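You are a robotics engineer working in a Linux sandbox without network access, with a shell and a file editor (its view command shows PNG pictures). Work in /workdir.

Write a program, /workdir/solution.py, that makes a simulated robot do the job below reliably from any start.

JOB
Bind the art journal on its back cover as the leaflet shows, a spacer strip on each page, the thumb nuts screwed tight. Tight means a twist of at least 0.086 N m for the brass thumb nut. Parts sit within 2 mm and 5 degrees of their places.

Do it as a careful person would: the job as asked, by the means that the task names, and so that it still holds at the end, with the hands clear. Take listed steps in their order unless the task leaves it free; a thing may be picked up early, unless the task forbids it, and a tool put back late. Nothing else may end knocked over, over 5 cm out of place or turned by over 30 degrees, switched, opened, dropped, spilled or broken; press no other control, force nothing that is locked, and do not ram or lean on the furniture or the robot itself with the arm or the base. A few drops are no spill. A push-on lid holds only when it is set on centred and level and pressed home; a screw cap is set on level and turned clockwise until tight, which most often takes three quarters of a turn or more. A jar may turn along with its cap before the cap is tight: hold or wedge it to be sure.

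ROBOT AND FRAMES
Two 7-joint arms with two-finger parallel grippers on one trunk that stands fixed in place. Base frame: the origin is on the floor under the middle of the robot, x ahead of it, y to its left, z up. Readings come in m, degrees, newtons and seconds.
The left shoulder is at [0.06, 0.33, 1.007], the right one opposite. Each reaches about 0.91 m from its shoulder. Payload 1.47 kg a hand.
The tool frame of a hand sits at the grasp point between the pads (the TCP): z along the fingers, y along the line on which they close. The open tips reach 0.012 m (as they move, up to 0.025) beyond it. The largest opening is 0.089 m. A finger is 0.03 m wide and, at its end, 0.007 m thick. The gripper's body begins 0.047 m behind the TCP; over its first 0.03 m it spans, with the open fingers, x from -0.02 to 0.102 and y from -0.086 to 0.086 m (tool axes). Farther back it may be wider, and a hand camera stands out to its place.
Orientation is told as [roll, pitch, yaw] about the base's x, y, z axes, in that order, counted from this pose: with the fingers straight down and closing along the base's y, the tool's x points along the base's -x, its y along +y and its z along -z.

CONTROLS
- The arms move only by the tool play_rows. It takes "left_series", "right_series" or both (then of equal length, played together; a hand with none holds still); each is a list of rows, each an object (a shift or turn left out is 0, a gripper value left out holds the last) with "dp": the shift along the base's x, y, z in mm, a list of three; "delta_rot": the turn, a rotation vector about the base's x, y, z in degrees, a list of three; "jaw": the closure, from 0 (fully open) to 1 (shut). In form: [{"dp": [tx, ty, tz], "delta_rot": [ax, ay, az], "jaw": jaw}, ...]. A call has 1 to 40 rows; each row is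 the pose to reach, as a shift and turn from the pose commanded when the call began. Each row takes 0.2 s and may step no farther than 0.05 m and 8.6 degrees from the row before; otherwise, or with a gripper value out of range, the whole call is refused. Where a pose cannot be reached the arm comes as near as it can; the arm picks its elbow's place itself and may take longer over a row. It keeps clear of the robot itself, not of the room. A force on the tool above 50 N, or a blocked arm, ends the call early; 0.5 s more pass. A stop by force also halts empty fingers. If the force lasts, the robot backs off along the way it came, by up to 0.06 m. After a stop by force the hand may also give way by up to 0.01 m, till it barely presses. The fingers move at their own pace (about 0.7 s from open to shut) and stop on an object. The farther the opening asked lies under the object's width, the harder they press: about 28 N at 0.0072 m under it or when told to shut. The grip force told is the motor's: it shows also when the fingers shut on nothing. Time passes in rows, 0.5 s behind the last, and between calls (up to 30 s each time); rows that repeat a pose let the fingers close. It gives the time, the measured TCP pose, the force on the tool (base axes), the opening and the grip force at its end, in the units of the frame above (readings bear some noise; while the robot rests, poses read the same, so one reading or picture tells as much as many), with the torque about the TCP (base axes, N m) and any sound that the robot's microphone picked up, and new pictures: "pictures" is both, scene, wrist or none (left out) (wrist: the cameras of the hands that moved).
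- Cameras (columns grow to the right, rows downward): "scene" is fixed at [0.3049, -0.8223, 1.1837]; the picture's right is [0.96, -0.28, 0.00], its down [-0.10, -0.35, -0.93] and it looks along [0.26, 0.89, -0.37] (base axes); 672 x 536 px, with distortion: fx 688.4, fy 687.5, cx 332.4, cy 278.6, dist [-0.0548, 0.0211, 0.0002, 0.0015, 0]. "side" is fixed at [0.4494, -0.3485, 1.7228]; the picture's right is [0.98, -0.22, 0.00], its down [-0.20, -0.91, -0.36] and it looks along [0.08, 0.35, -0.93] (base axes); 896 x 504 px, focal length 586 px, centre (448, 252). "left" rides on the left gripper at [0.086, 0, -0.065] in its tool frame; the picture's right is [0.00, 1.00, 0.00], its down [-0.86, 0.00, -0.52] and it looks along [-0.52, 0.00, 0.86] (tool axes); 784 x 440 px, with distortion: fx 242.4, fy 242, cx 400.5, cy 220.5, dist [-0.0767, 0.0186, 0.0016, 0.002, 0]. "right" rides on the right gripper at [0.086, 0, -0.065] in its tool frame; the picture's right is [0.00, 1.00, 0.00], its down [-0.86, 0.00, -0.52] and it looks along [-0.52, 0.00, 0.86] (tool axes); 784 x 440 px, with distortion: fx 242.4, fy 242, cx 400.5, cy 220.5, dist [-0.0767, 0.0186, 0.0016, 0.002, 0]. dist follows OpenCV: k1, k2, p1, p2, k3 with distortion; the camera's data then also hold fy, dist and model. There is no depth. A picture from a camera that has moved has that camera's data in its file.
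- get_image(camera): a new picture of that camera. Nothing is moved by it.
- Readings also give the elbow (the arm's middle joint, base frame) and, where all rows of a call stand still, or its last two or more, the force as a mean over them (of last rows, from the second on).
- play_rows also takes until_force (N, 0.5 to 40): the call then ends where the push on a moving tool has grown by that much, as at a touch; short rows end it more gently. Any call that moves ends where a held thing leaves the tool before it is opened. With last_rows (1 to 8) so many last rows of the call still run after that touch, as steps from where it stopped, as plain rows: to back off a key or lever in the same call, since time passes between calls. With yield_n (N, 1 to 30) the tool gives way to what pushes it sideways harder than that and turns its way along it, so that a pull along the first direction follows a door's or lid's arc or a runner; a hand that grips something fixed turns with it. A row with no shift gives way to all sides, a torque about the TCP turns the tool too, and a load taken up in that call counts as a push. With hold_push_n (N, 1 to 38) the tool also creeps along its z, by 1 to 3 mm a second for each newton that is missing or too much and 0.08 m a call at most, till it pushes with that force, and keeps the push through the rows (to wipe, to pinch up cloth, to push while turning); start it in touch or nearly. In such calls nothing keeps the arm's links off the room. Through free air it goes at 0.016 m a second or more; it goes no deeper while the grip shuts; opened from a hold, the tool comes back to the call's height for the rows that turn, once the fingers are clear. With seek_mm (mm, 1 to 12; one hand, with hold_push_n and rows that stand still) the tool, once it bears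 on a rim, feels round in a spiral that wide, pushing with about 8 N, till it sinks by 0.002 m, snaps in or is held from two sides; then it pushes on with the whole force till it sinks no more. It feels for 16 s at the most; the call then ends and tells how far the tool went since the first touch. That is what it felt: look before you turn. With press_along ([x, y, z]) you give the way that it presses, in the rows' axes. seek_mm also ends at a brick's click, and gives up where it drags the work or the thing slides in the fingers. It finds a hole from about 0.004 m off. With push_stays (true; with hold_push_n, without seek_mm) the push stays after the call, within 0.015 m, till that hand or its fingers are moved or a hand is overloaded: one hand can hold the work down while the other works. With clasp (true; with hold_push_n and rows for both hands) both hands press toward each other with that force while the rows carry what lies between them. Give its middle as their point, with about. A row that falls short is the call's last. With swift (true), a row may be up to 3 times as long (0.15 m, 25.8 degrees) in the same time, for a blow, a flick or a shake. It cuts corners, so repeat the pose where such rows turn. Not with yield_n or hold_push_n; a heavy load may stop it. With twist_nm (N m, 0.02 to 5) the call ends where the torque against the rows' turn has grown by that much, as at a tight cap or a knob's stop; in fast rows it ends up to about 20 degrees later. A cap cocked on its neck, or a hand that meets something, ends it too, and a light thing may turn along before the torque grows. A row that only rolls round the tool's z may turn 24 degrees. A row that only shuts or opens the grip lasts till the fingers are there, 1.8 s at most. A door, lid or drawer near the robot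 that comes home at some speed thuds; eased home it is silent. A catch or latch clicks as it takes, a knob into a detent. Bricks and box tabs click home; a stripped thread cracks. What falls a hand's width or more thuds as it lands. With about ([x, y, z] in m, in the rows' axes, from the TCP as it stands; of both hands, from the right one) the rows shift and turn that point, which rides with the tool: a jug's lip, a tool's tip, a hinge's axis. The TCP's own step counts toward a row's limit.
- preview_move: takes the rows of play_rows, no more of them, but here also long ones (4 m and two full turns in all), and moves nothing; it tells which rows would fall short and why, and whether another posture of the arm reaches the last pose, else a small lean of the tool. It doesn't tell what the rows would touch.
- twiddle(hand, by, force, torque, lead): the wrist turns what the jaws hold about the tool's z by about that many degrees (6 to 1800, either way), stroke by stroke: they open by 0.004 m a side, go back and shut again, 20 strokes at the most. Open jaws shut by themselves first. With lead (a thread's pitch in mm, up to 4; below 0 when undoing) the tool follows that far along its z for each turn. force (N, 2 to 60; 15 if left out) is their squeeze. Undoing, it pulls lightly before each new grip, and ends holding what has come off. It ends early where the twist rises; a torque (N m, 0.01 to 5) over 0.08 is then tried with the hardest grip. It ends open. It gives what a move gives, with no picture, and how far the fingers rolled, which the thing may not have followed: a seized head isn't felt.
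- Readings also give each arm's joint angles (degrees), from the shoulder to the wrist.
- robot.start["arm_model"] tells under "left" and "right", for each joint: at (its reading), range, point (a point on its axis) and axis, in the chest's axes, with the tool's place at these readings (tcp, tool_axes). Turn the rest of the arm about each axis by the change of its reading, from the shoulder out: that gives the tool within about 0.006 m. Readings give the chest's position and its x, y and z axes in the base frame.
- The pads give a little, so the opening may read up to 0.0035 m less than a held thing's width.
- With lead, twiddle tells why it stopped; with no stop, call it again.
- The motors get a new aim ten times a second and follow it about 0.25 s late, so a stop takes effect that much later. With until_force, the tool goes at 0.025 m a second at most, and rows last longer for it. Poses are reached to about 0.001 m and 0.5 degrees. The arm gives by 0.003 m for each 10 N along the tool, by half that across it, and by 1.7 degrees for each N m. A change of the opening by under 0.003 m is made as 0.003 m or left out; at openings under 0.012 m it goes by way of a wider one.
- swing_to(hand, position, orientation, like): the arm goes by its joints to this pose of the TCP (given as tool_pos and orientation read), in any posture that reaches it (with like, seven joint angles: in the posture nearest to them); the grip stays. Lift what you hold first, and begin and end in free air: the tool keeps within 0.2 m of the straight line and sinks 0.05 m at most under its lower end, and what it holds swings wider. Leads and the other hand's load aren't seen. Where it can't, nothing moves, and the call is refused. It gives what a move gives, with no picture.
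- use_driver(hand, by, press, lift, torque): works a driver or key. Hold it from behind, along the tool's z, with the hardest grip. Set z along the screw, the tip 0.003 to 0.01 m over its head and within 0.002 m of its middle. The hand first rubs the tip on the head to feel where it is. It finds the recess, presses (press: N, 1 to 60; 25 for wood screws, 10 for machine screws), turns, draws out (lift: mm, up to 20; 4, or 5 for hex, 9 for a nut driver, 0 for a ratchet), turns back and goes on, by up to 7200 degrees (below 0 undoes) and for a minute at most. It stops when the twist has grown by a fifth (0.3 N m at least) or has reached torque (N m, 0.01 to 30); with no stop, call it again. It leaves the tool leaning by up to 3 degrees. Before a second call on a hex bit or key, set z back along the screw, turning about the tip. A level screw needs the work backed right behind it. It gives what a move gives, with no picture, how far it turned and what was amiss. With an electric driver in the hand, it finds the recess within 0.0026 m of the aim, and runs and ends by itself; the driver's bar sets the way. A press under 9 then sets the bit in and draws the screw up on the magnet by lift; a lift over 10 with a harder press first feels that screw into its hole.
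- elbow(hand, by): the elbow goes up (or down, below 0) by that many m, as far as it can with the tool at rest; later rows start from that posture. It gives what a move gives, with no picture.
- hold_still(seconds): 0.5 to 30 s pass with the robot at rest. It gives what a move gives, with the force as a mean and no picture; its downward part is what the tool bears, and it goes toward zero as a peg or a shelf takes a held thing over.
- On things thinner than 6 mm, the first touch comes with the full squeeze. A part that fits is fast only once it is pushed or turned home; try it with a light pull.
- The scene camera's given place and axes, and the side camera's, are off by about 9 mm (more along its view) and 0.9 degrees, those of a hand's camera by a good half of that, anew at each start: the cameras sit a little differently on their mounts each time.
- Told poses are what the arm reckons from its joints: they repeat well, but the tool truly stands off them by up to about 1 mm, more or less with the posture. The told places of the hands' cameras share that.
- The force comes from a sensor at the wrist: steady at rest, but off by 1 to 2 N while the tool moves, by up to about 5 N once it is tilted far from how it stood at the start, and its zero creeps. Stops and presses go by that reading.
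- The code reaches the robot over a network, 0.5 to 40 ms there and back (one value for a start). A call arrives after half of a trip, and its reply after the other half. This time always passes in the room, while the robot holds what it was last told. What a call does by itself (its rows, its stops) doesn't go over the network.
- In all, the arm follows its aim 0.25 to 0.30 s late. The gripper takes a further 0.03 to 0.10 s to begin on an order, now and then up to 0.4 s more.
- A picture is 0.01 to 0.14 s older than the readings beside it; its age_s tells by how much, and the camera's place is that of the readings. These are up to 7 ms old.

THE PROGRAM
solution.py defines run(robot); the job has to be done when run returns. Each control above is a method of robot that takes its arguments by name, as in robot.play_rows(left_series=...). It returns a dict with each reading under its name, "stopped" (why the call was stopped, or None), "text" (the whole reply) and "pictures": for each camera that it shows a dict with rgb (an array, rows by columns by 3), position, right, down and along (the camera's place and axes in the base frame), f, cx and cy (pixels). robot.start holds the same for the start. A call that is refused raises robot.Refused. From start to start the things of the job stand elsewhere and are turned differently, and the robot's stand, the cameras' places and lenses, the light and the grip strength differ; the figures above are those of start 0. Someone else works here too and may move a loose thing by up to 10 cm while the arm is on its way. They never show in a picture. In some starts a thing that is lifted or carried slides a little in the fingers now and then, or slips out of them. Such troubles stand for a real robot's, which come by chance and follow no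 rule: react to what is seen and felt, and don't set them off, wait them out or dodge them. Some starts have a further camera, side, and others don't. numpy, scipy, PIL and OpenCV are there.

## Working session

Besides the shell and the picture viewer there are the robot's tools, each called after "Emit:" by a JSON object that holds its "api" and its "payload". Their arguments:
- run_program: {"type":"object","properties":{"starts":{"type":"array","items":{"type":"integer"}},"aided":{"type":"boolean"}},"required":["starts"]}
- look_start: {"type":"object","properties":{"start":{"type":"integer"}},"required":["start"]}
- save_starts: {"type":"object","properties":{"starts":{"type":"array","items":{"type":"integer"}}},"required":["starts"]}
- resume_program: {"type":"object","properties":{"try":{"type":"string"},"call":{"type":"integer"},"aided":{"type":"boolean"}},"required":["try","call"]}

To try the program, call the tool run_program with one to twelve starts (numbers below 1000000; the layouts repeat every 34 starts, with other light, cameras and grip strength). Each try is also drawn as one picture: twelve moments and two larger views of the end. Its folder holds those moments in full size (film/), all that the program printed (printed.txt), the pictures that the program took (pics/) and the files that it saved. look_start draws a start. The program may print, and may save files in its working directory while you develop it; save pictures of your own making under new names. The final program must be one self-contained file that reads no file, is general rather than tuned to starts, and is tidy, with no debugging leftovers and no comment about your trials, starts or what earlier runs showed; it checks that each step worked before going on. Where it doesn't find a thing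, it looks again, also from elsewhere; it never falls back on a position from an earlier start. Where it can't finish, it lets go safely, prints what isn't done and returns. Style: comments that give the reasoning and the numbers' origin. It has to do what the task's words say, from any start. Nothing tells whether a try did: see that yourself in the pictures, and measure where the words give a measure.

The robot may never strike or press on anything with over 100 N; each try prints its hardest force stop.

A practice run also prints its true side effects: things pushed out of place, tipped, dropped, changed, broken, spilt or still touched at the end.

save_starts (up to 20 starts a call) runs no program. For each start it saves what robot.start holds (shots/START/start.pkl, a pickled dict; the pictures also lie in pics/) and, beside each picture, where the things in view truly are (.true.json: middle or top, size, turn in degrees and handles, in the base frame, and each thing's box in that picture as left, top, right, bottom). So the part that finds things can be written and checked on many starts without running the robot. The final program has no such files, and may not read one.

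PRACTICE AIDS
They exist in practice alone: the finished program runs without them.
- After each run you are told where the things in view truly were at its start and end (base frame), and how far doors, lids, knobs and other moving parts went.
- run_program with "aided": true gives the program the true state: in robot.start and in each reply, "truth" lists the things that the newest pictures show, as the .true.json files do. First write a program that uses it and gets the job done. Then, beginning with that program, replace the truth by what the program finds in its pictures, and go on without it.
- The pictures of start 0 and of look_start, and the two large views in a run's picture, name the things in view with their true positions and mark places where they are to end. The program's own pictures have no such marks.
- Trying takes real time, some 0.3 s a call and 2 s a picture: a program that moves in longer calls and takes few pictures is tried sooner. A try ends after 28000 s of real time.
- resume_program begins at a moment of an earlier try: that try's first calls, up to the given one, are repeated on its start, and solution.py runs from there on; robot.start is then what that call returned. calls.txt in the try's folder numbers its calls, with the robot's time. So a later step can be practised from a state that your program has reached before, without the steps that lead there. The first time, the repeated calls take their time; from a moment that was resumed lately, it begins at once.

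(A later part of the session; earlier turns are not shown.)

```bash
cd /workdir; ls; wc -l src/*.py tools/*.py
```

```text
pics
runs
shots
solution.py
src
start0
tools
view
  126 src/camera.py
   56 src/geometry.py
  149 src/gripper.py
    9 src/head.py
   32 src/kit.py
   76 src/survey.py
  179 src/vision.py
   61 tools/ba.py
    9 tools/ba2.py
   52 tools/base.py
   16 tools/lay.py
   41 tools/lib.py
   19 tools/mont.py
   17 tools/reach.py
   19 tools/summ.py
   12 tools/t1.py
   11 tools/t10.py
   18 tools/t11.py
   23 tools/t12.py
   23 tools/t13.py
   35 tools/t14.py
   15 tools/t15.py
   21 tools/t2.py
   33 tools/t3.py
    9 tools/t4.py
   21 tools/t5.py
   22 tools/t6.py
   16 tools/t7.py
   10 tools/t8.py
   20 tools/t9.py
 1150 total
```

```bash
cd /workdir; cat src/head.py src/geometry.py src/kit.py src/gripper.py
```

```text
from collections import namedtuple
from functools import cache, cached_property
from itertools import combinations, product

import cv2
import numpy as np
from scipy.ndimage import binary_fill_holes
from scipy.optimize import least_squares
from scipy.spatial.transform import Rotation as Rot
# ---------------------------------------------------------------------------------------------
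# Poses are 4 x 4 matrices in the base frame; lengths in m, angles in degrees.
# ---------------------------------------------------------------------------------------------
X, Y, Z = np.eye(3)


def unit(v):
    return v / np.linalg.norm(v, axis=-1, keepdims=True)


def wrap(degrees):
    return (degrees + 180.0) % 360.0 - 180.0


def azimuth(v):
    return np.degrees(np.arctan2(v[..., 1], v[..., 0]))


def ramp(value, zero, one):
    return np.clip((value - zero) / (one - zero), 0.0, 1.0)


def shift(*xyz):
    pose = np.eye(4)
    pose[:3, 3] = np.ravel(xyz)
    return pose


def turn(axis, degrees=1.0):
    pose = np.eye(4)
    pose[:3, :3] = cv2.Rodrigues(np.radians(np.multiply(axis, float(degrees))))[0]
    return pose


def turn_between(start, end):
    return Rot.from_matrix(end[:3, :3] @ start[:3, :3].T).as_rotvec(degrees=True)


def apply(pose, points):
    return points @ pose[:3, :3].T + pose[:3, 3]


def invert(pose):
    return np.linalg.inv(pose)


def tilt(pose):
    return np.degrees(np.arccos(np.clip(pose[2, 2], -1, 1)))


def level(pose):
    return shift(pose[:3, 3]) @ turn(Z, azimuth(pose[:3, 0]))


def distance(a, b):
    return np.linalg.norm(a[:3, 3] - b[:3, 3])
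# ---------------------------------------------------------------------------------------------
# The kit. Sizes are the parts' own, in m. A part's frame sits at the middle of its underside,
# x along its length, y toward the spine, z up; `spine` is how far its holes lie off the middle.
# A tint is (log red/green, log blue/green, log green) against the pale board in the same picture,
# which cancels light and colour cast; the bounds are drawn halfway to the next colour on the table.
# ---------------------------------------------------------------------------------------------
Kind = namedtuple("Kind", "name length width thick spine tint round")
BACK = Kind("back cover", 0.126, 0.058, 0.003, 0.019, ((-0.44, -0.13), (0.38, 0.95), (-4, -0.7)), False)
FRONT = BACK._replace(name="front cover")
BLUE = Kind("blue page", 0.120, 0.055, 0.0023, 0.0185, ((-3, -0.42), (0.35, 3), (-3, 1)), False)
YELLOW = BLUE._replace(name="yellow page", tint=((-0.25, 0.28), (-6, -0.55), (-1.6, 1)))
GREEN = BLUE._replace(name="green page", tint=((-3, -0.25), (-0.9, -0.05), (-3, 1)))
PINK = BLUE._replace(name="pink page", tint=((0.24, 3), (0.28, 3), (-3, 1)))
STRIP = Kind("spacer strip", 0.120, 0.015, 0.003, 0.0, ((0.09, 0.32), (-0.25, 0.13), (-2.2, -0.15)), False)
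WASHER = Kind("washer", 0.019, 0.019, 0.003, 0.0, ((-0.26, -0.06), (0.13, 0.44), (-1.3, 1)), True)
NUT = Kind("thumb nut", 0.018, 0.018, 0.010, 0.0, ((-0.2, 0.8), (-3, -0.33), (-3, 1)), True)
PAGES = (BLUE, YELLOW, GREEN, PINK)
GOLD = ((-0.2, 0.2), (-3, -0.33), (-3, 1))     # a nut's top; its wall mirrors the reddish wood
PALE = ((-0.09, 0.085), (-0.12, 0.13), (-1.2, 0.4))   # the boards, as against the orange table

# The leaflet's steps 2 to 12, from the back cover up.
STEPS = (BLUE, STRIP, YELLOW, STRIP, GREEN, STRIP, PINK, STRIP, FRONT, WASHER, WASHER, NUT, NUT)

HOLE = 0.006          # the holes' diameter; the posts are 5 mm thick and 3.2 mm at the tip
POSTS = (-0.042, 0.042)
POST_TOP = 0.038      # above the back cover's underside
NUT_SINKS = 0.003     # a nut slips this far over the tip before its thread begins
PITCH = 0.0008
ART = 0.003           # the collage on a page and the dome on a nut stand this much higher at most
REST = 0.008          # the parts and the back cover lie this high above the board, on small rests
BOARD = 0.009         # the board's thickness
LEAFLET = (0.420, 0.297)   # A3
# ---------------------------------------------------------------------------------------------
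# The hands. A hand's pose is thought of as the bearing of its camera from the TCP (0 is away
# from the robot) with the fingers straight down, followed by a lean about a level axis.
# ---------------------------------------------------------------------------------------------
WIDEST = 0.089
DOWN = turn(X, 180)          # fingers down, camera at bearing 0
TOLD_ZERO = turn(Y, 180)     # the pose that orientations are told from


def tip_length(opening):
    """How far the fingertips reach beyond the TCP (found by touch): they swing on a linkage."""
    return np.interp(opening, [0, 0.018, 0.036, 0.055, 0.071, 0.089], [0.0245, 0.0254, 0.0247, 0.0222, 0.0187, 0.0124])


def hand_bodies(opening):
    """Corners of the convex bodies that a hand's own camera sees, in the tool frame: pads, links, palm."""
    tip, half = tip_length(opening), opening / 2
    pad = [(x, half + y, tip - z) for x in (-0.015, 0.015) for y, z in ((0, 0), (0.006, 0), (0, 0.038), (0.012, 0.038))]
    link = [(x, y, z) for x in (-0.014, 0.014)
            for y, z in ((half + 0.004, tip - 0.035), (half + 0.022, tip - 0.040), (0.012, -0.065), (0.066 + 0.45 * half, -0.065))]
    palm = [(x * wide, y, z) for x in (-1, 1) for y in (-0.055, 0.055) for wide, z in ((0.026, -0.047), (0.031, -0.07))]
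    return [np.array(body) * (1, side, 1) for body in (pad, link) for side in (1, -1)] + [np.array(palm)]


@cache
def hand_points(opening):
    """Points about 5 mm apart on those bodies, on the camera and on the box at the hand's back."""
    boxes = [((0.070, 0.104), (-0.015, 0.015), (-0.047, -0.082)), ((-0.063, -0.03), (-0.02, 0.02), (-0.075, -0.115))]
    points = np.vstack([np.linspace(a, b, 2 + int(np.linalg.norm(a - b) / 0.005))
                        for body in hand_bodies(opening) + [np.array(list(product(*box))) for box in boxes]
                        for a, b in combinations(body, 2) if np.sum(abs(a - b) > 1e-6) <= 2])
    return points[np.unique(np.round(points / 0.003), axis=0, return_index=True)[1]]


def hand_pose(position, bearing, lean=(0, 0, 0)):
    return shift(position) @ turn(lean) @ turn(Z, bearing) @ DOWN


def bearing_and_lean(pose):
    normal = np.cross(-Z, pose[:3, 2])
    lean = normal / max(np.linalg.norm(normal), 1e-9) * (180 - tilt(pose))
    return azimuth((turn(-lean) @ pose)[:3, 0]), lean


def glide(start, end, bearing=None, step=0.04):
    """Poses along the straight way, `step` m and 8 degrees apart at most (a row may take 50 mm and 8.6).

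    The camera never swings through bearing 180, where the last joint has its stop.
    """
    (from_bearing, from_lean), (to_bearing, to_lean) = bearing_and_lean(start), bearing_and_lean(end)
    a = np.r_[start[:3, 3], from_bearing if bearing is None else bearing, from_lean]
    b = np.r_[end[:3, 3], to_bearing, to_lean]
    count = max(np.linalg.norm((b - a)[:3]) / step, (abs(b[3] - a[3]) + np.linalg.norm((b - a)[4:])) / 8, 1)
    return [hand_pose(v[:3], v[3], v[4:]) for v in np.linspace(a, b, int(np.ceil(count)) + 1)[1:]]


class Hand:
    def __init__(self, robot, name):
        self.robot, self.name, self.reading = robot, name, robot.start
        self.side = 1 if name == "left" else -1
        arm = robot.start["arm_model"][name]
        shoulder, elbow, wrist = (np.array(arm["point"][joint]) for joint in (0, 3, 4))
        self.shoulder = shoulder + robot.start["chest position"]
        self.arm_length = np.linalg.norm(elbow - shoulder) + np.linalg.norm(wrist - elbow)
        along = self.measured[:3, 2]
        self.wrist_behind = (arm["tcp"] - wrist) @ along
        self.wrist_beside = np.linalg.norm(np.cross(arm["tcp"] - wrist, along))
        self.aim, self.readings_taken = self.measured, 1
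        wound = self.side * self.read("joint angles")[6]   # tells from which side the camera came to face the robot
        self.bearing = wound + wrap(bearing_and_lean(self.aim)[0] - wound)
        self.opening = WIDEST
        self.mount = np.zeros(6)
        # Out of the other arm's way: at shoulder height, a forearm ahead and a little outward.
        self.parking = hand_pose(self.shoulder + (0.33, 0.06 * self.side, 0), -90 * self.side)

    def read(self, key):
        return np.array(self.reading[f"{self.name}_{key}"])

    @property
    def measured(self):
        pose = shift(self.read("tool_pos"))
        pose[:3, :3] = Rot.from_euler("xyz", self.read("orientation"), degrees=True).as_matrix()
        return pose @ TOLD_ZERO

    def spare_reach(self, pose):
        """By how many m the arm is longer than this pose needs; below 0 it falls short.

        The wrist joint can lie anywhere on a circle round the tool's axis. A pose with the camera
        within 40 degrees of facing the shoulder is too near the last joint's stop and counts as out of reach.
        """
        outward = pose[:3, 3] - self.shoulder
        bearing = bearing_and_lean(pose)[0]
        if abs(bearing - azimuth(outward)) > 140 or abs(bearing) > 170:
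            return -1.0
        along = outward @ pose[:3, 2] - self.wrist_behind
        across = np.linalg.norm(np.cross(outward, pose[:3, 2])) - self.wrist_beside
        return self.arm_length - np.hypot(along, across)

    def play(self, poses, opening=None, **options):
        """Go through the poses, a row each. Returns why the arm was stopped, or None."""
        for first in range(0, len(poses), 40):
            chunk = poses[first:first + 40]
            rows = [{"dp": list(1000 * (pose[:3, 3] - self.aim[:3, 3])), "delta_rot": list(turn_between(self.aim, pose))}
                    for pose in chunk]
            if opening is not None:
                self.opening = min(opening, WIDEST)
                rows[0]["jaw"] = 1 - self.opening / WIDEST
            self.reading = self.robot.play_rows(**{f"{self.name}_series": rows}, **options)
            stopped = self.reading["stopped"]
            self.follow(chunk, stopped)
            if stopped:
                return stopped
        return None

    def follow(self, poses, stopped):
        """Keep track of the commanded pose, which the rows count from and no reading tells.

        A move ends some 0.4 mm off it at random, so readings are averaged in; after a stop the
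        average starts anew.
        """
        measured = self.measured
        off, turned = measured[:3, 3] - poses[-1][:3, 3], turn_between(poses[-1], measured)
        astray = stopped or np.linalg.norm(off) > 0.0025 or np.linalg.norm(turned) > 1.5
        self.readings_taken = 1 if astray else min(self.readings_taken + 1, 8)
        self.aim = turn(turned / self.readings_taken) @ poses[-1]
        self.aim[:3, 3] = poses[-1][:3, 3] + off / self.readings_taken
        for pose in poses + [self.aim]:
            self.bearing += wrap(bearing_and_lean(pose)[0] - self.bearing)

    def move(self, pose, opening=None, step=0.04, **options):
        return self.play(glide(self.aim, pose, self.bearing, step), opening, **options)

    def rise(self, by, **options):
        return self.move(shift(0, 0, by) @ self.aim, **options)

    def set_jaws(self, opening):
        """Open or shut on the spot; 0 grips with the full 28 N."""
        return self.play([self.aim] * 2, opening)

    def view(self, picture):
        view = View(picture)
        view.remount(self.mount)
        view.hide([apply(self.measured, body) for body in hand_bodies(self.read("gripper_width"))])
        return view

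    def look(self):
        """A picture with the arm at rest: pictures are older than the pose told with them."""
        self.reading = self.robot.hold_still(seconds=0.5)
        return self.view(self.robot.get_image(camera=self.name)["pictures"][self.name])
```

```bash
cd /workdir; cat src/camera.py src/vision.py src/survey.py
```

```text
BOARD_TINT = (0.23, -0.46, 5.0)   # the board's own tint, before a camera's cast and exposure


def mean_seen(values):
    values = np.ravel(values)
    return np.nanmean(values) if np.isfinite(values).any() else np.nan


class View:
    """One picture and the place of the camera that took it."""

    def __init__(self, picture):
        self.rgb = picture["rgb"]
        self.focal = np.array([picture["f"], picture.get("fy") or picture["f"]])
        self.centre = np.array([picture["cx"], picture["cy"]])
        self.dist = np.array(picture.get("dist") if picture.get("dist") is not None else np.zeros(5), float)
        self.origin = np.array(picture["position"], float)
        self.axes = Rot.from_matrix(np.transpose([picture[k] for k in ("right", "down", "along")])).as_matrix()
        self.hidden = np.zeros(self.rgb.shape[:2], np.uint8)
        self.alike = {}

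    def hide(self, bodies):
        """Mark what these convex bodies (the hand's own parts) cover."""
        for corners in bodies:
            cv2.fillConvexPoly(self.hidden, cv2.convexHull(self.project(corners).round().astype(np.int32)), 1)
        self.hidden = cv2.dilate(self.hidden, np.ones((3, 3), np.uint8))

    def sample(self, image, pixels):
        """Values of an image of this view at pixels; NaN outside it and behind the hand."""
        u, v = pixels.astype(np.float32).transpose(2, 0, 1)
        values = cv2.remap(image, u, v, cv2.INTER_LINEAR)
        values[cv2.remap(self.hidden, u, v, cv2.INTER_NEAREST, borderValue=1) > 0] = np.nan
        return values

    @cached_property
    def colour(self):
        return cv2.GaussianBlur(self.rgb.astype(np.float32), (0, 0), 0.6)

    @cached_property
    def tint(self):
        red, green, blue = np.log(self.colour + 4).transpose(2, 0, 1)
        tint = np.dstack([red - green, blue - green, green])
        some, board = tint[::3, ::3].reshape(-1, 3), np.array(BOARD_TINT)
        for spread in (0.13, 0.08, 0.06):
            alike = some[np.hypot(some[:, 0] - board[0], (some[:, 1] - board[1]) / 1.5) < spread]
            if len(alike) > 50:
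                board = np.median(alike[alike[:, 2] >= np.percentile(alike[:, 2], 70)], axis=0)
        return tint - board.astype(np.float32)

    def likeness(self, bounds):
        """0 to 1 for each pixel: does its tint lie within these (softened) bounds?"""
        if bounds not in self.alike:
            alike = np.ones(self.hidden.shape, np.float32)
            for channel, (low, high) in zip(self.tint.transpose(2, 0, 1), bounds):
                for bound, inward in ((low, 1), (high, -1)):
                    soft = inward * (0.025 + 0.12 * abs(bound))
                    alike *= ramp(channel, bound - soft, bound + soft)
            if bounds in (NUT.tint, GOLD):   # the highlight on brass has the colour of the lamp
                alike[binary_fill_holes(alike > 0.5) & (self.tint[..., 2] > 0)] = 1.0
            self.alike[bounds] = alike
        return self.alike[bounds]

    def share(self, bounds, points):
        """How much of what shows at these points has this tint; NaN if none of them shows."""
        return mean_seen(self.sample(self.likeness(bounds), self.project(points)[None]))

    def remount(self, mount):
        """Correct the told camera pose by a shift and a rotation vector in the camera's own axes."""
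        self.origin = self.origin + self.axes @ mount[:3]
        self.axes = self.axes @ Rot.from_rotvec(mount[3:]).as_matrix()

    def project(self, points):
        local = (points - self.origin) @ self.axes
        xy = np.clip(local[..., :2] / np.maximum(local[..., 2:], 1e-4), -4.0, 4.0)
        x, y = xy[..., 0], xy[..., 1]
        k1, k2, p1, p2, k3 = self.dist
        r2 = x * x + y * y
        gain = 1 + r2 * (k1 + r2 * (k2 + r2 * k3))
        return np.stack([x * gain + 2 * p1 * x * y + p2 * (r2 + 2 * x * x),
                         y * gain + 2 * p2 * x * y + p1 * (r2 + 2 * y * y)], -1) * self.focal + self.centre

    def rays(self, pixels):
        """Unit rays through pixels, in the camera's own axes."""
        flat = cv2.undistortPointsIter(((pixels - self.centre) / self.focal)[:, None], np.eye(3), self.dist,
                                       None, None, (cv2.TERM_CRITERIA_COUNT, 30, 0))[:, 0]
        return unit(np.c_[flat, np.ones(len(flat))])


def calibrate(views):
    """Find how a hand camera really sits on its mount, from pictures of the still scene.

    Two rays to the same spot of texture must meet; the mount is chosen so that they do. Returns
    the mount's correction and the spots' places, or None if the pictures do not settle it.
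    """
    sift = cv2.SIFT_create(contrastThreshold=0.015, enable_precise_upscale=True)
    features = []
    for view in views:
        spots, marks = sift.detectAndCompute(cv2.cvtColor(view.rgb, cv2.COLOR_RGB2GRAY), 1 - view.hidden)
        features.append((view.rays(np.array([s.pt for s in spots])), marks))
    pairs = [(i, j, features[i][0][best.queryIdx], features[j][0][best.trainIdx])
             for i in range(len(views)) for j in range(i)
             for best, second in cv2.BFMatcher().knnMatch(features[i][1], features[j][1], k=2)
             if best.distance < 0.7 * second.distance]
    first, second, ray1, ray2 = map(np.array, zip(*pairs))
    origins, axes = np.array([v.origin for v in views]), np.array([v.axes for v in views])

    def meet(mount):
        origin, frame = origins + axes @ mount[:3], axes @ Rot.from_rotvec(mount[3:]).as_matrix()
        a, b = np.einsum("nij,nj->ni", frame[first], ray1), np.einsum("nij,nj->ni", frame[second], ray2)
        base, normal = origin[second] - origin[first], np.cross(a, b)
        sine = np.linalg.norm(normal, axis=1) + 1e-9
        far1, far2 = ((np.cross(base, r) * normal).sum(1) / sine ** 2 for r in (b, a))
        miss = (base * normal).sum(1) / sine / np.hypot(far1, far2) * views[0].focal[0]
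        sound = (np.minimum(far1, far2) > 0.08) & (np.maximum(far1, far2) < 1.5) & (sine > 0.05)
        return miss, sound, origin[first] + a * far1[:, None]

    mount = np.zeros(6)
    for pixels in (6.0, 1.5, 0.5):
        miss, sound, _ = meet(mount)
        keep = sound & (abs(miss) < 3 * pixels)
        fit = least_squares(lambda m: meet(m)[0][keep], mount, loss="cauchy", f_scale=pixels, x_scale=0.002)
        mount = fit.x
    miss, sound, places = meet(mount)
    keep = sound & (abs(miss) < 0.7)
    doubt = 0.4 * np.sqrt(np.diag(np.linalg.pinv(fit.jac.T @ fit.jac)))   # for rays good to 0.4 pixels
    return (mount, places[keep]) if keep.sum() > 100 and doubt[:3].max() < 0.0006 else None
def plan_view(views, tints, plane, half, cell):
    """Lay the views over one another on a plane. For each tint: +1 where it shows, -1 where not, 0 unseen."""
    xs, ys = (np.arange(-int(h / cell), int(h / cell) + 1) * cell for h in half)
    points = apply(plane, np.dstack([*np.meshgrid(xs, ys), np.zeros((len(ys), len(xs)))]))
    total, weights = np.zeros((len(tints), len(ys), len(xs)), np.float32), 1e-9
    for view in views:
        pixels, sight = view.project(points), view.origin - points
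        shown = np.array([view.sample(view.likeness(tint), pixels) for tint in tints])
        # A view counts by the pixels that it spends on a cell.
        weight = ~np.isnan(shown[0]) * view.focal[0] ** 2 * abs(sight @ plane[:3, 2]) / np.linalg.norm(sight, axis=2) ** 3
        total += (2 * np.nan_to_num(shown) - 1) * weight
        weights = weights + weight
    return (total / weights).astype(np.float32), points


def stencil(kind, degrees, cell):
    """Weights that sum to +1/2 over a part's outline and to -1/2 over a band around it."""
    band = max(0.004, 2 * cell)
    gap = kind.thick / 4   # seen at a slant, a thick part covers more than its footprint
    steps = int((np.hypot(kind.length, kind.width) / 2 + 2 * band) / cell)
    x, y = np.meshgrid(*[np.arange(-steps, steps + 1) * cell] * 2)
    if kind.round:
        outside = np.hypot(x, y) - kind.width / 2
    else:
        c, s = np.cos(np.radians(degrees)), np.sin(np.radians(degrees))
        outside = np.maximum(abs(c * x + s * y) - kind.length / 2, abs(c * y - s * x) - kind.width / 2)
    inner, near, far = (ramp(outside, limit + cell / 2, limit - cell / 2) for limit in (0, gap, gap + band))
    around = far - near
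    return (inner / inner.sum() - around / around.sum()).astype(np.float32) / 2


def search(views, kind, centre, half, swing=90, cell=0.001, count=1):
    """The best places for a part in the plane of pose `centre`, within `half` (m, along its x and y)
    and `swing` degrees of it, as (score, pose), the best first. An empty board scores 0, a perfect match 1."""
    to_top = shift(0, 0, kind.thick * (0.5 if kind is NUT else 1.0))
    margin = np.hypot(kind.length, kind.width) / 2 + 0.005
    (shown,), points = plan_view(views, [kind.tint], centre @ to_top, np.add(half, margin), cell)
    angles = [0.0] if kind.round else np.arange(-swing, swing + 1, 3.0)
    best, angle = np.full(shown.shape, -1.0), np.zeros(shown.shape)
    for degrees in angles:
        score = cv2.filter2D(shown, -1, stencil(kind, degrees, cell), borderType=cv2.BORDER_CONSTANT)
        angle[score > best] = degrees
        best = np.maximum(best, score)
    local = apply(invert(centre), points)
    best[(abs(local[..., :2]) > np.add(half, cell)).any(axis=2)] = -1.0
    found = []
    for _ in range(count):
        spot = np.unravel_index(np.argmax(best), best.shape)
        pose = centre @ shift(*local[spot][:2], 0) @ turn(Z, angle[spot])
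        found.append((best[spot], pose))
        apart = abs(apply(invert(pose), points)[..., :2])
        best[(apart < 0.9 * np.array([kind.length, kind.width])).all(axis=2)] = -1.0
    return found


def circle(radius, z, count=48):
    angles = np.linspace(0, 2 * np.pi, count, endpoint=False)
    return np.c_[radius * np.cos(angles), radius * np.sin(angles), np.full(count, z)]


def edges_of(kind, pose, view, hole=False):
    """Points on the edges that a part shows to this view (in the part's frame), the edges' outward
    normals in the picture, and on which of the part's four sides each point lies."""
    if kind.round:
        corners = np.r_[circle(kind.width / 2, kind.thick), circle(kind.width / 2, 0)]
    else:
        corners = np.array(list(product((-0.5, 0.5), (-0.5, 0.5), (0, 1)))) * (kind.length, kind.width, kind.thick)
    local = (apply(pose, corners) - view.origin) @ view.axes
    hull = corners[cv2.convexHull((1000 * local[:, :2] / local[:, 2:]).astype(np.float32), returnPoints=False)[:, 0]]
    segments = list(zip(hull, np.roll(hull, -1, axis=0)))
    if kind is WASHER:   # the near rim of its top, and its hole, lie inside the silhouette
        eye, top = apply(invert(pose), view.origin), circle(kind.width / 2, kind.thick)
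        segments += [(b, a) for a, b in zip(top, np.roll(top, -1, axis=0))
                     if unit(a[:2]) @ (eye - a)[:2] * kind.thick > 0.0012 * np.linalg.norm(eye)]
        if hole:
            rim = circle(HOLE / 2, kind.thick, 24)
            segments += list(zip(rim, np.roll(rim, -1, axis=0)))
    points, ahead = [], []
    for a, b in segments:
        length = np.linalg.norm(b - a)
        steps = max(30 if length > 0.014 else 1, round(length / 0.0015))   # a strip's short ends must count too
        points += [a + (b - a) * (i + 0.5) / steps for i in range(steps)]
        ahead += [(b - a) / length * 1e-4] * steps
    points = np.array(points)
    along = unit(view.project(apply(pose, points + ahead)) - view.project(apply(pose, points)))
    sides = np.round(azimuth(points / (kind.length, kind.width, 1)) / 90) % 4
    return points, np.c_[along[:, 1], -along[:, 0]], sides


def sharpness(inner, outer):
    """The step in colour across an edge, as a share of the brightness there."""
    return np.linalg.norm(outer - inner, axis=-1) / ((inner + outer).mean(axis=-1) / 2 + 30)


def best_on_edges(view, kind, poses, handicaps, hole=False):
    """Of these neighbouring poses, the one whose edges lie on the sharpest steps of colour, side by side."""
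    points, normals, sides = edges_of(kind, poses[np.argmin(handicaps)], view, hole)
    pixels = view.project(np.einsum("nij,mj->nmi", poses[:, :3, :3], points) + poses[:, None, :3, 3])
    sharp = np.nan_to_num(sharpness(*(view.sample(view.colour, pixels + k * normals) for k in (-0.7, 0.7))), nan=0.02)
    score = np.mean([(sharp / (sharp + 0.12))[:, sides == side].mean(axis=1) for side in range(4)], axis=0)
    return poses[np.argmax(score - handicaps)]


def edge_offsets(view, kind, pixels, normals, window):
    """How far out along each normal the part's edge lies (pixels), and how clear it is (0 to 1; NaN unseen).

    The edge is the steepest change of colour, preferring one where the part's own hue ends.
    """
    steps = np.arange(-window - 3, window + 3.01, 0.5)
    line = pixels[:, None] + normals[:, None] * steps[:, None]
    colour, alike = view.sample(view.colour, line), view.sample(view.likeness(kind.tint), line)
    seen = ~np.isnan(alike[:, abs(steps) <= 1.5]).any(axis=1)
    span = len(steps) - 12

    def at(values, k):
        return values[:, 6 + k:6 + k + span]

    slope = np.nan_to_num(np.linalg.norm(at(colour, 1) - at(colour, -1), axis=2))
    slope /= np.nan_to_num(colour).mean(axis=(1, 2))[:, None] + 30
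    ends = np.clip(sum(np.nan_to_num(at(alike, -k) - at(alike, k)) for k in (3, 4, 5, 6)) / 4, 0, 1)
    peak = (slope >= np.roll(slope, 1, axis=1)) & (slope > np.roll(slope, -1, axis=1))
    peak[:, [0, -1]] = False
    score = peak * slope / (slope + 0.08) * (0.25 + ends) * np.exp(-0.5 * (steps[6:-6] / (1.2 * window)) ** 2)
    rows, best = np.arange(len(pixels)), score.argmax(axis=1).clip(1, span - 2)
    before, top, after = (slope[rows, best + k] for k in (-1, 0, 1))
    offset = steps[6 + best] + 0.25 * np.clip((after - before) / np.maximum(2 * top - before - after, 1e-6), -1, 1)
    clear = peak[rows, best] * ramp(top, 0.02, 0.06) * (0.6 + 0.4 * ramp(ends[rows, best], 0.1, 0.5))
    return offset, np.where(seen, clear, np.nan)


Fit = namedtuple("Fit", "pose support seen doubt bias")


def fit_outline(views, kind, pose, slack, windows=(7, 5, 3, 2, 1.5), hole=False):
    """Lay a part's outline on its edges in the views. `slack` is how far the pose may be off:
    along its own x, y, z (m) and about them (degrees). A seventh unknown takes up the fraction of a
    pixel by which blur moves all edges outward or inward."""
    def moved(x):
        return pose @ shift(x[:3]) @ turn(x[3:6])

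    slack = np.r_[slack, 0.15]
    x, nudges = np.zeros(7), np.diag([1e-4] * 3 + [0.1] * 3 + [0])[:6]
    for window in windows:
        slopes, offsets, clear, sides = [], [], [], []
        for view in views:
            points, normals, side = edges_of(kind, moved(x), view, hole)
            pixels = view.project(apply(moved(x), points))
            offset, weight = edge_offsets(view, kind, pixels + x[6] * normals, normals, window)
            slopes.append(np.transpose([((view.project(apply(moved(x + n), points)) - pixels) * normals).sum(1) / n.max()
                                        for n in nudges] + [np.ones(len(points))]))
            offsets.append(offset)
            clear.append(weight)
            sides.append(side)
        slopes, offsets, clear, sides = map(np.concatenate, (slopes, offsets, clear, sides))
        step = np.zeros(7)
        for width in np.linspace(1.0, 0.4, 6) * window:
            # Neighbouring points share their errors, so each counts as good to 1.5 pixels only.
            weight = np.nan_to_num(clear) / (1 + ((offsets - slopes @ step) / width) ** 2) ** 2 / 1.5 ** 2
            normal = slopes.T @ (slopes * weight[:, None]) + np.diag(slack ** -2.0)
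            step = np.linalg.solve(normal, slopes.T @ (weight * offsets) - x / slack ** 2)
        x = x + step
    agree = clear * (abs(offsets - slopes @ step) < 0.8)
    seen = [agree[(sides == side) & ~np.isnan(agree)] for side in range(4)]
    support = np.array([a.mean() if len(a) >= 5 else np.nan for a in seen])
    return Fit(moved(x), support, np.mean(~np.isnan(agree)), np.sqrt(np.diag(np.linalg.inv(normal)))[:6], x[6])


def spine_side(views, kind, pose):
    """The pose or its half turn, whichever has the holes (on the back cover: the posts) where they show."""
    def evidence(pose):
        if kind is BACK:
            shafts = np.array([(x, kind.spine, z) for x in POSTS for z in np.linspace(0.008, POST_TOP, 15)])
            return mean_seen([view.share(NUT.tint, apply(pose, shafts)) for view in views])
        return mean_seen([np.median(sharpness(*(view.sample(view.colour, view.project(apply(pose, ring))[None]) for ring in rings)))
                          for view in views for x in POSTS
                          for rings in [[circle(r * HOLE, kind.thick, 16) + (x, kind.spine, 0) for r in (0.25, 0.75)]]])

    other = pose @ turn(Z, 180)
    return other if kind.spine and evidence(other) > evidence(pose) + 0.2 else pose
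# ---------------------------------------------------------------------------------------------
# Finding the things. `bench` is a level frame under the back cover's middle, x away from the robot.
# ---------------------------------------------------------------------------------------------
def find_bench(views):
    """The bench, to a few cm, from far-off views; None if they do not show it.

    The four pages show in the same place in all views only on the plane in which they lie. The
    back cover is the plate on that plane that is navy all over; the front one bears a label.
    """
    def pages_at(height):   # looked for in all that the arms can reach in front of the robot
        shown, points = plan_view(views, [page.tint for page in PAGES], shift(0.65, 0, height), (0.40, 0.70), 0.006)
        scores = [cv2.blur(s, (11, 11)) for s in shown]
        return sum(s.max() for s in scores), [points.reshape(-1, 3)[s.argmax()] for s in scores]

    height = max(np.arange(0.60, 0.96, 0.02), key=lambda h: pages_at(h)[0])
    height = max(height + np.arange(-0.015, 0.016, 0.005), key=lambda h: pages_at(h)[0])
    pages, places = pages_at(height)
    middle = shift(np.mean(places, axis=0) - BLUE.thick * Z) @ turn(Z, -90)
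    score, pose = search(views, BACK, middle, (0.30, 0.20), swing=45, cell=0.004)[0]
    return pose @ turn(Z, 90) if pages > 0 and score > 0.4 else None


def find_level(spots, bench):
    """The height of the pages' undersides: most of the texture near the bench is the art on them."""
    heights = spots[(abs(apply(invert(bench), spots)) < (0.15, 0.35, 0.06)).all(axis=1), 2]
    alike = abs(heights - heights[:, None]) < 0.003
    return np.median(heights[alike[alike.sum(axis=1).argmax()]]) - BLUE.thick


def find_leaflet(spots, bench):
    """The middle of the leaflet's lower edge (x across it, y up it, z out of it), or None: most
    of the textured spots above and behind the board lie on its plane."""
    local = apply(invert(bench), spots)
    spots = spots[(local[:, 2] > 0.02) & (local[:, 0] > 0) & (np.linalg.norm(local, axis=1) < 0.5)]
    if len(spots) < 30:
        return None
    threes = spots[np.random.default_rng(0).integers(len(spots), size=(300, 3))]
    normals = np.cross(threes[:, 1] - threes[:, 0], threes[:, 2] - threes[:, 0])
    on = abs(spots @ normals.T - (threes[:, 0] * normals).sum(1)) < 0.003 * np.linalg.norm(normals, axis=1)
    spots = spots[on[:, on.sum(0).argmax()]]
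    normal = np.linalg.svd(spots - spots.mean(0), full_matrices=False)[2][2]
    normal *= np.sign(normal[2])
    across = unit(np.cross(Z, normal))
    pose = shift(spots.mean(0))
    pose[:3, :3] = np.transpose([across, np.cross(normal, across), normal])
    # Its margins are blank, so it is taken to stand as nearly behind the book as the print allows.
    printed, half = apply(invert(pose), spots)[:, 0], LEAFLET[0] / 2
    middle = np.clip((invert(pose) @ bench)[0, 3], np.percentile(printed, 99) - half, np.percentile(printed, 1) + half)
    return pose @ shift(middle, (bench[2, 3] - REST - pose[2, 3]) / pose[2, 1], 0)


def covers(kind, pose, point, margin=0.0):
    return (abs(apply(invert(pose), point)[:2]) < (kind.length / 2 + margin, kind.width / 2 + margin)).all()


def find_parts(views, kind, bench, others, half=(0.42, 0.25)):
    """All parts of a kind that lie flat on the rests, the board or the table, as (score, pose), the
    best first. `others` are parts known to be there, whose art must not be mistaken for one."""
    least = {STRIP: 0.5, WASHER: 0.5, NUT: 0.55}.get(kind, 0.3)   # between a part's score and the best of the clutter
    found = [hit for drop in ((REST, REST + BOARD) if kind is NUT else (0.0,))
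             for hit in search(views, kind, bench @ shift(0, 0, -drop) @ turn(Z, -90), half, cell=0.002, count=12)]
    parts = []
    for score, pose in sorted(found, key=lambda hit: -hit[0]):
        taken = [(part.kind, part.pose) for part in others] + [(kind, known) for _, known in parts]
        if score < least or any(covers(*known, pose[:3, 3], 0.004) for known in taken):
            continue
        top = apply(pose, circle(0.005, kind.thick))
        if kind is not NUT or mean_seen([view.share(GOLD, top) for view in views]) > 0.3:
            parts.append((score, pose))
    return parts


class Part:
    def __init__(self, kind, pose):
        self.kind, self.pose = kind, pose
        self.home = pose   # where it lay at first, on its rests
```

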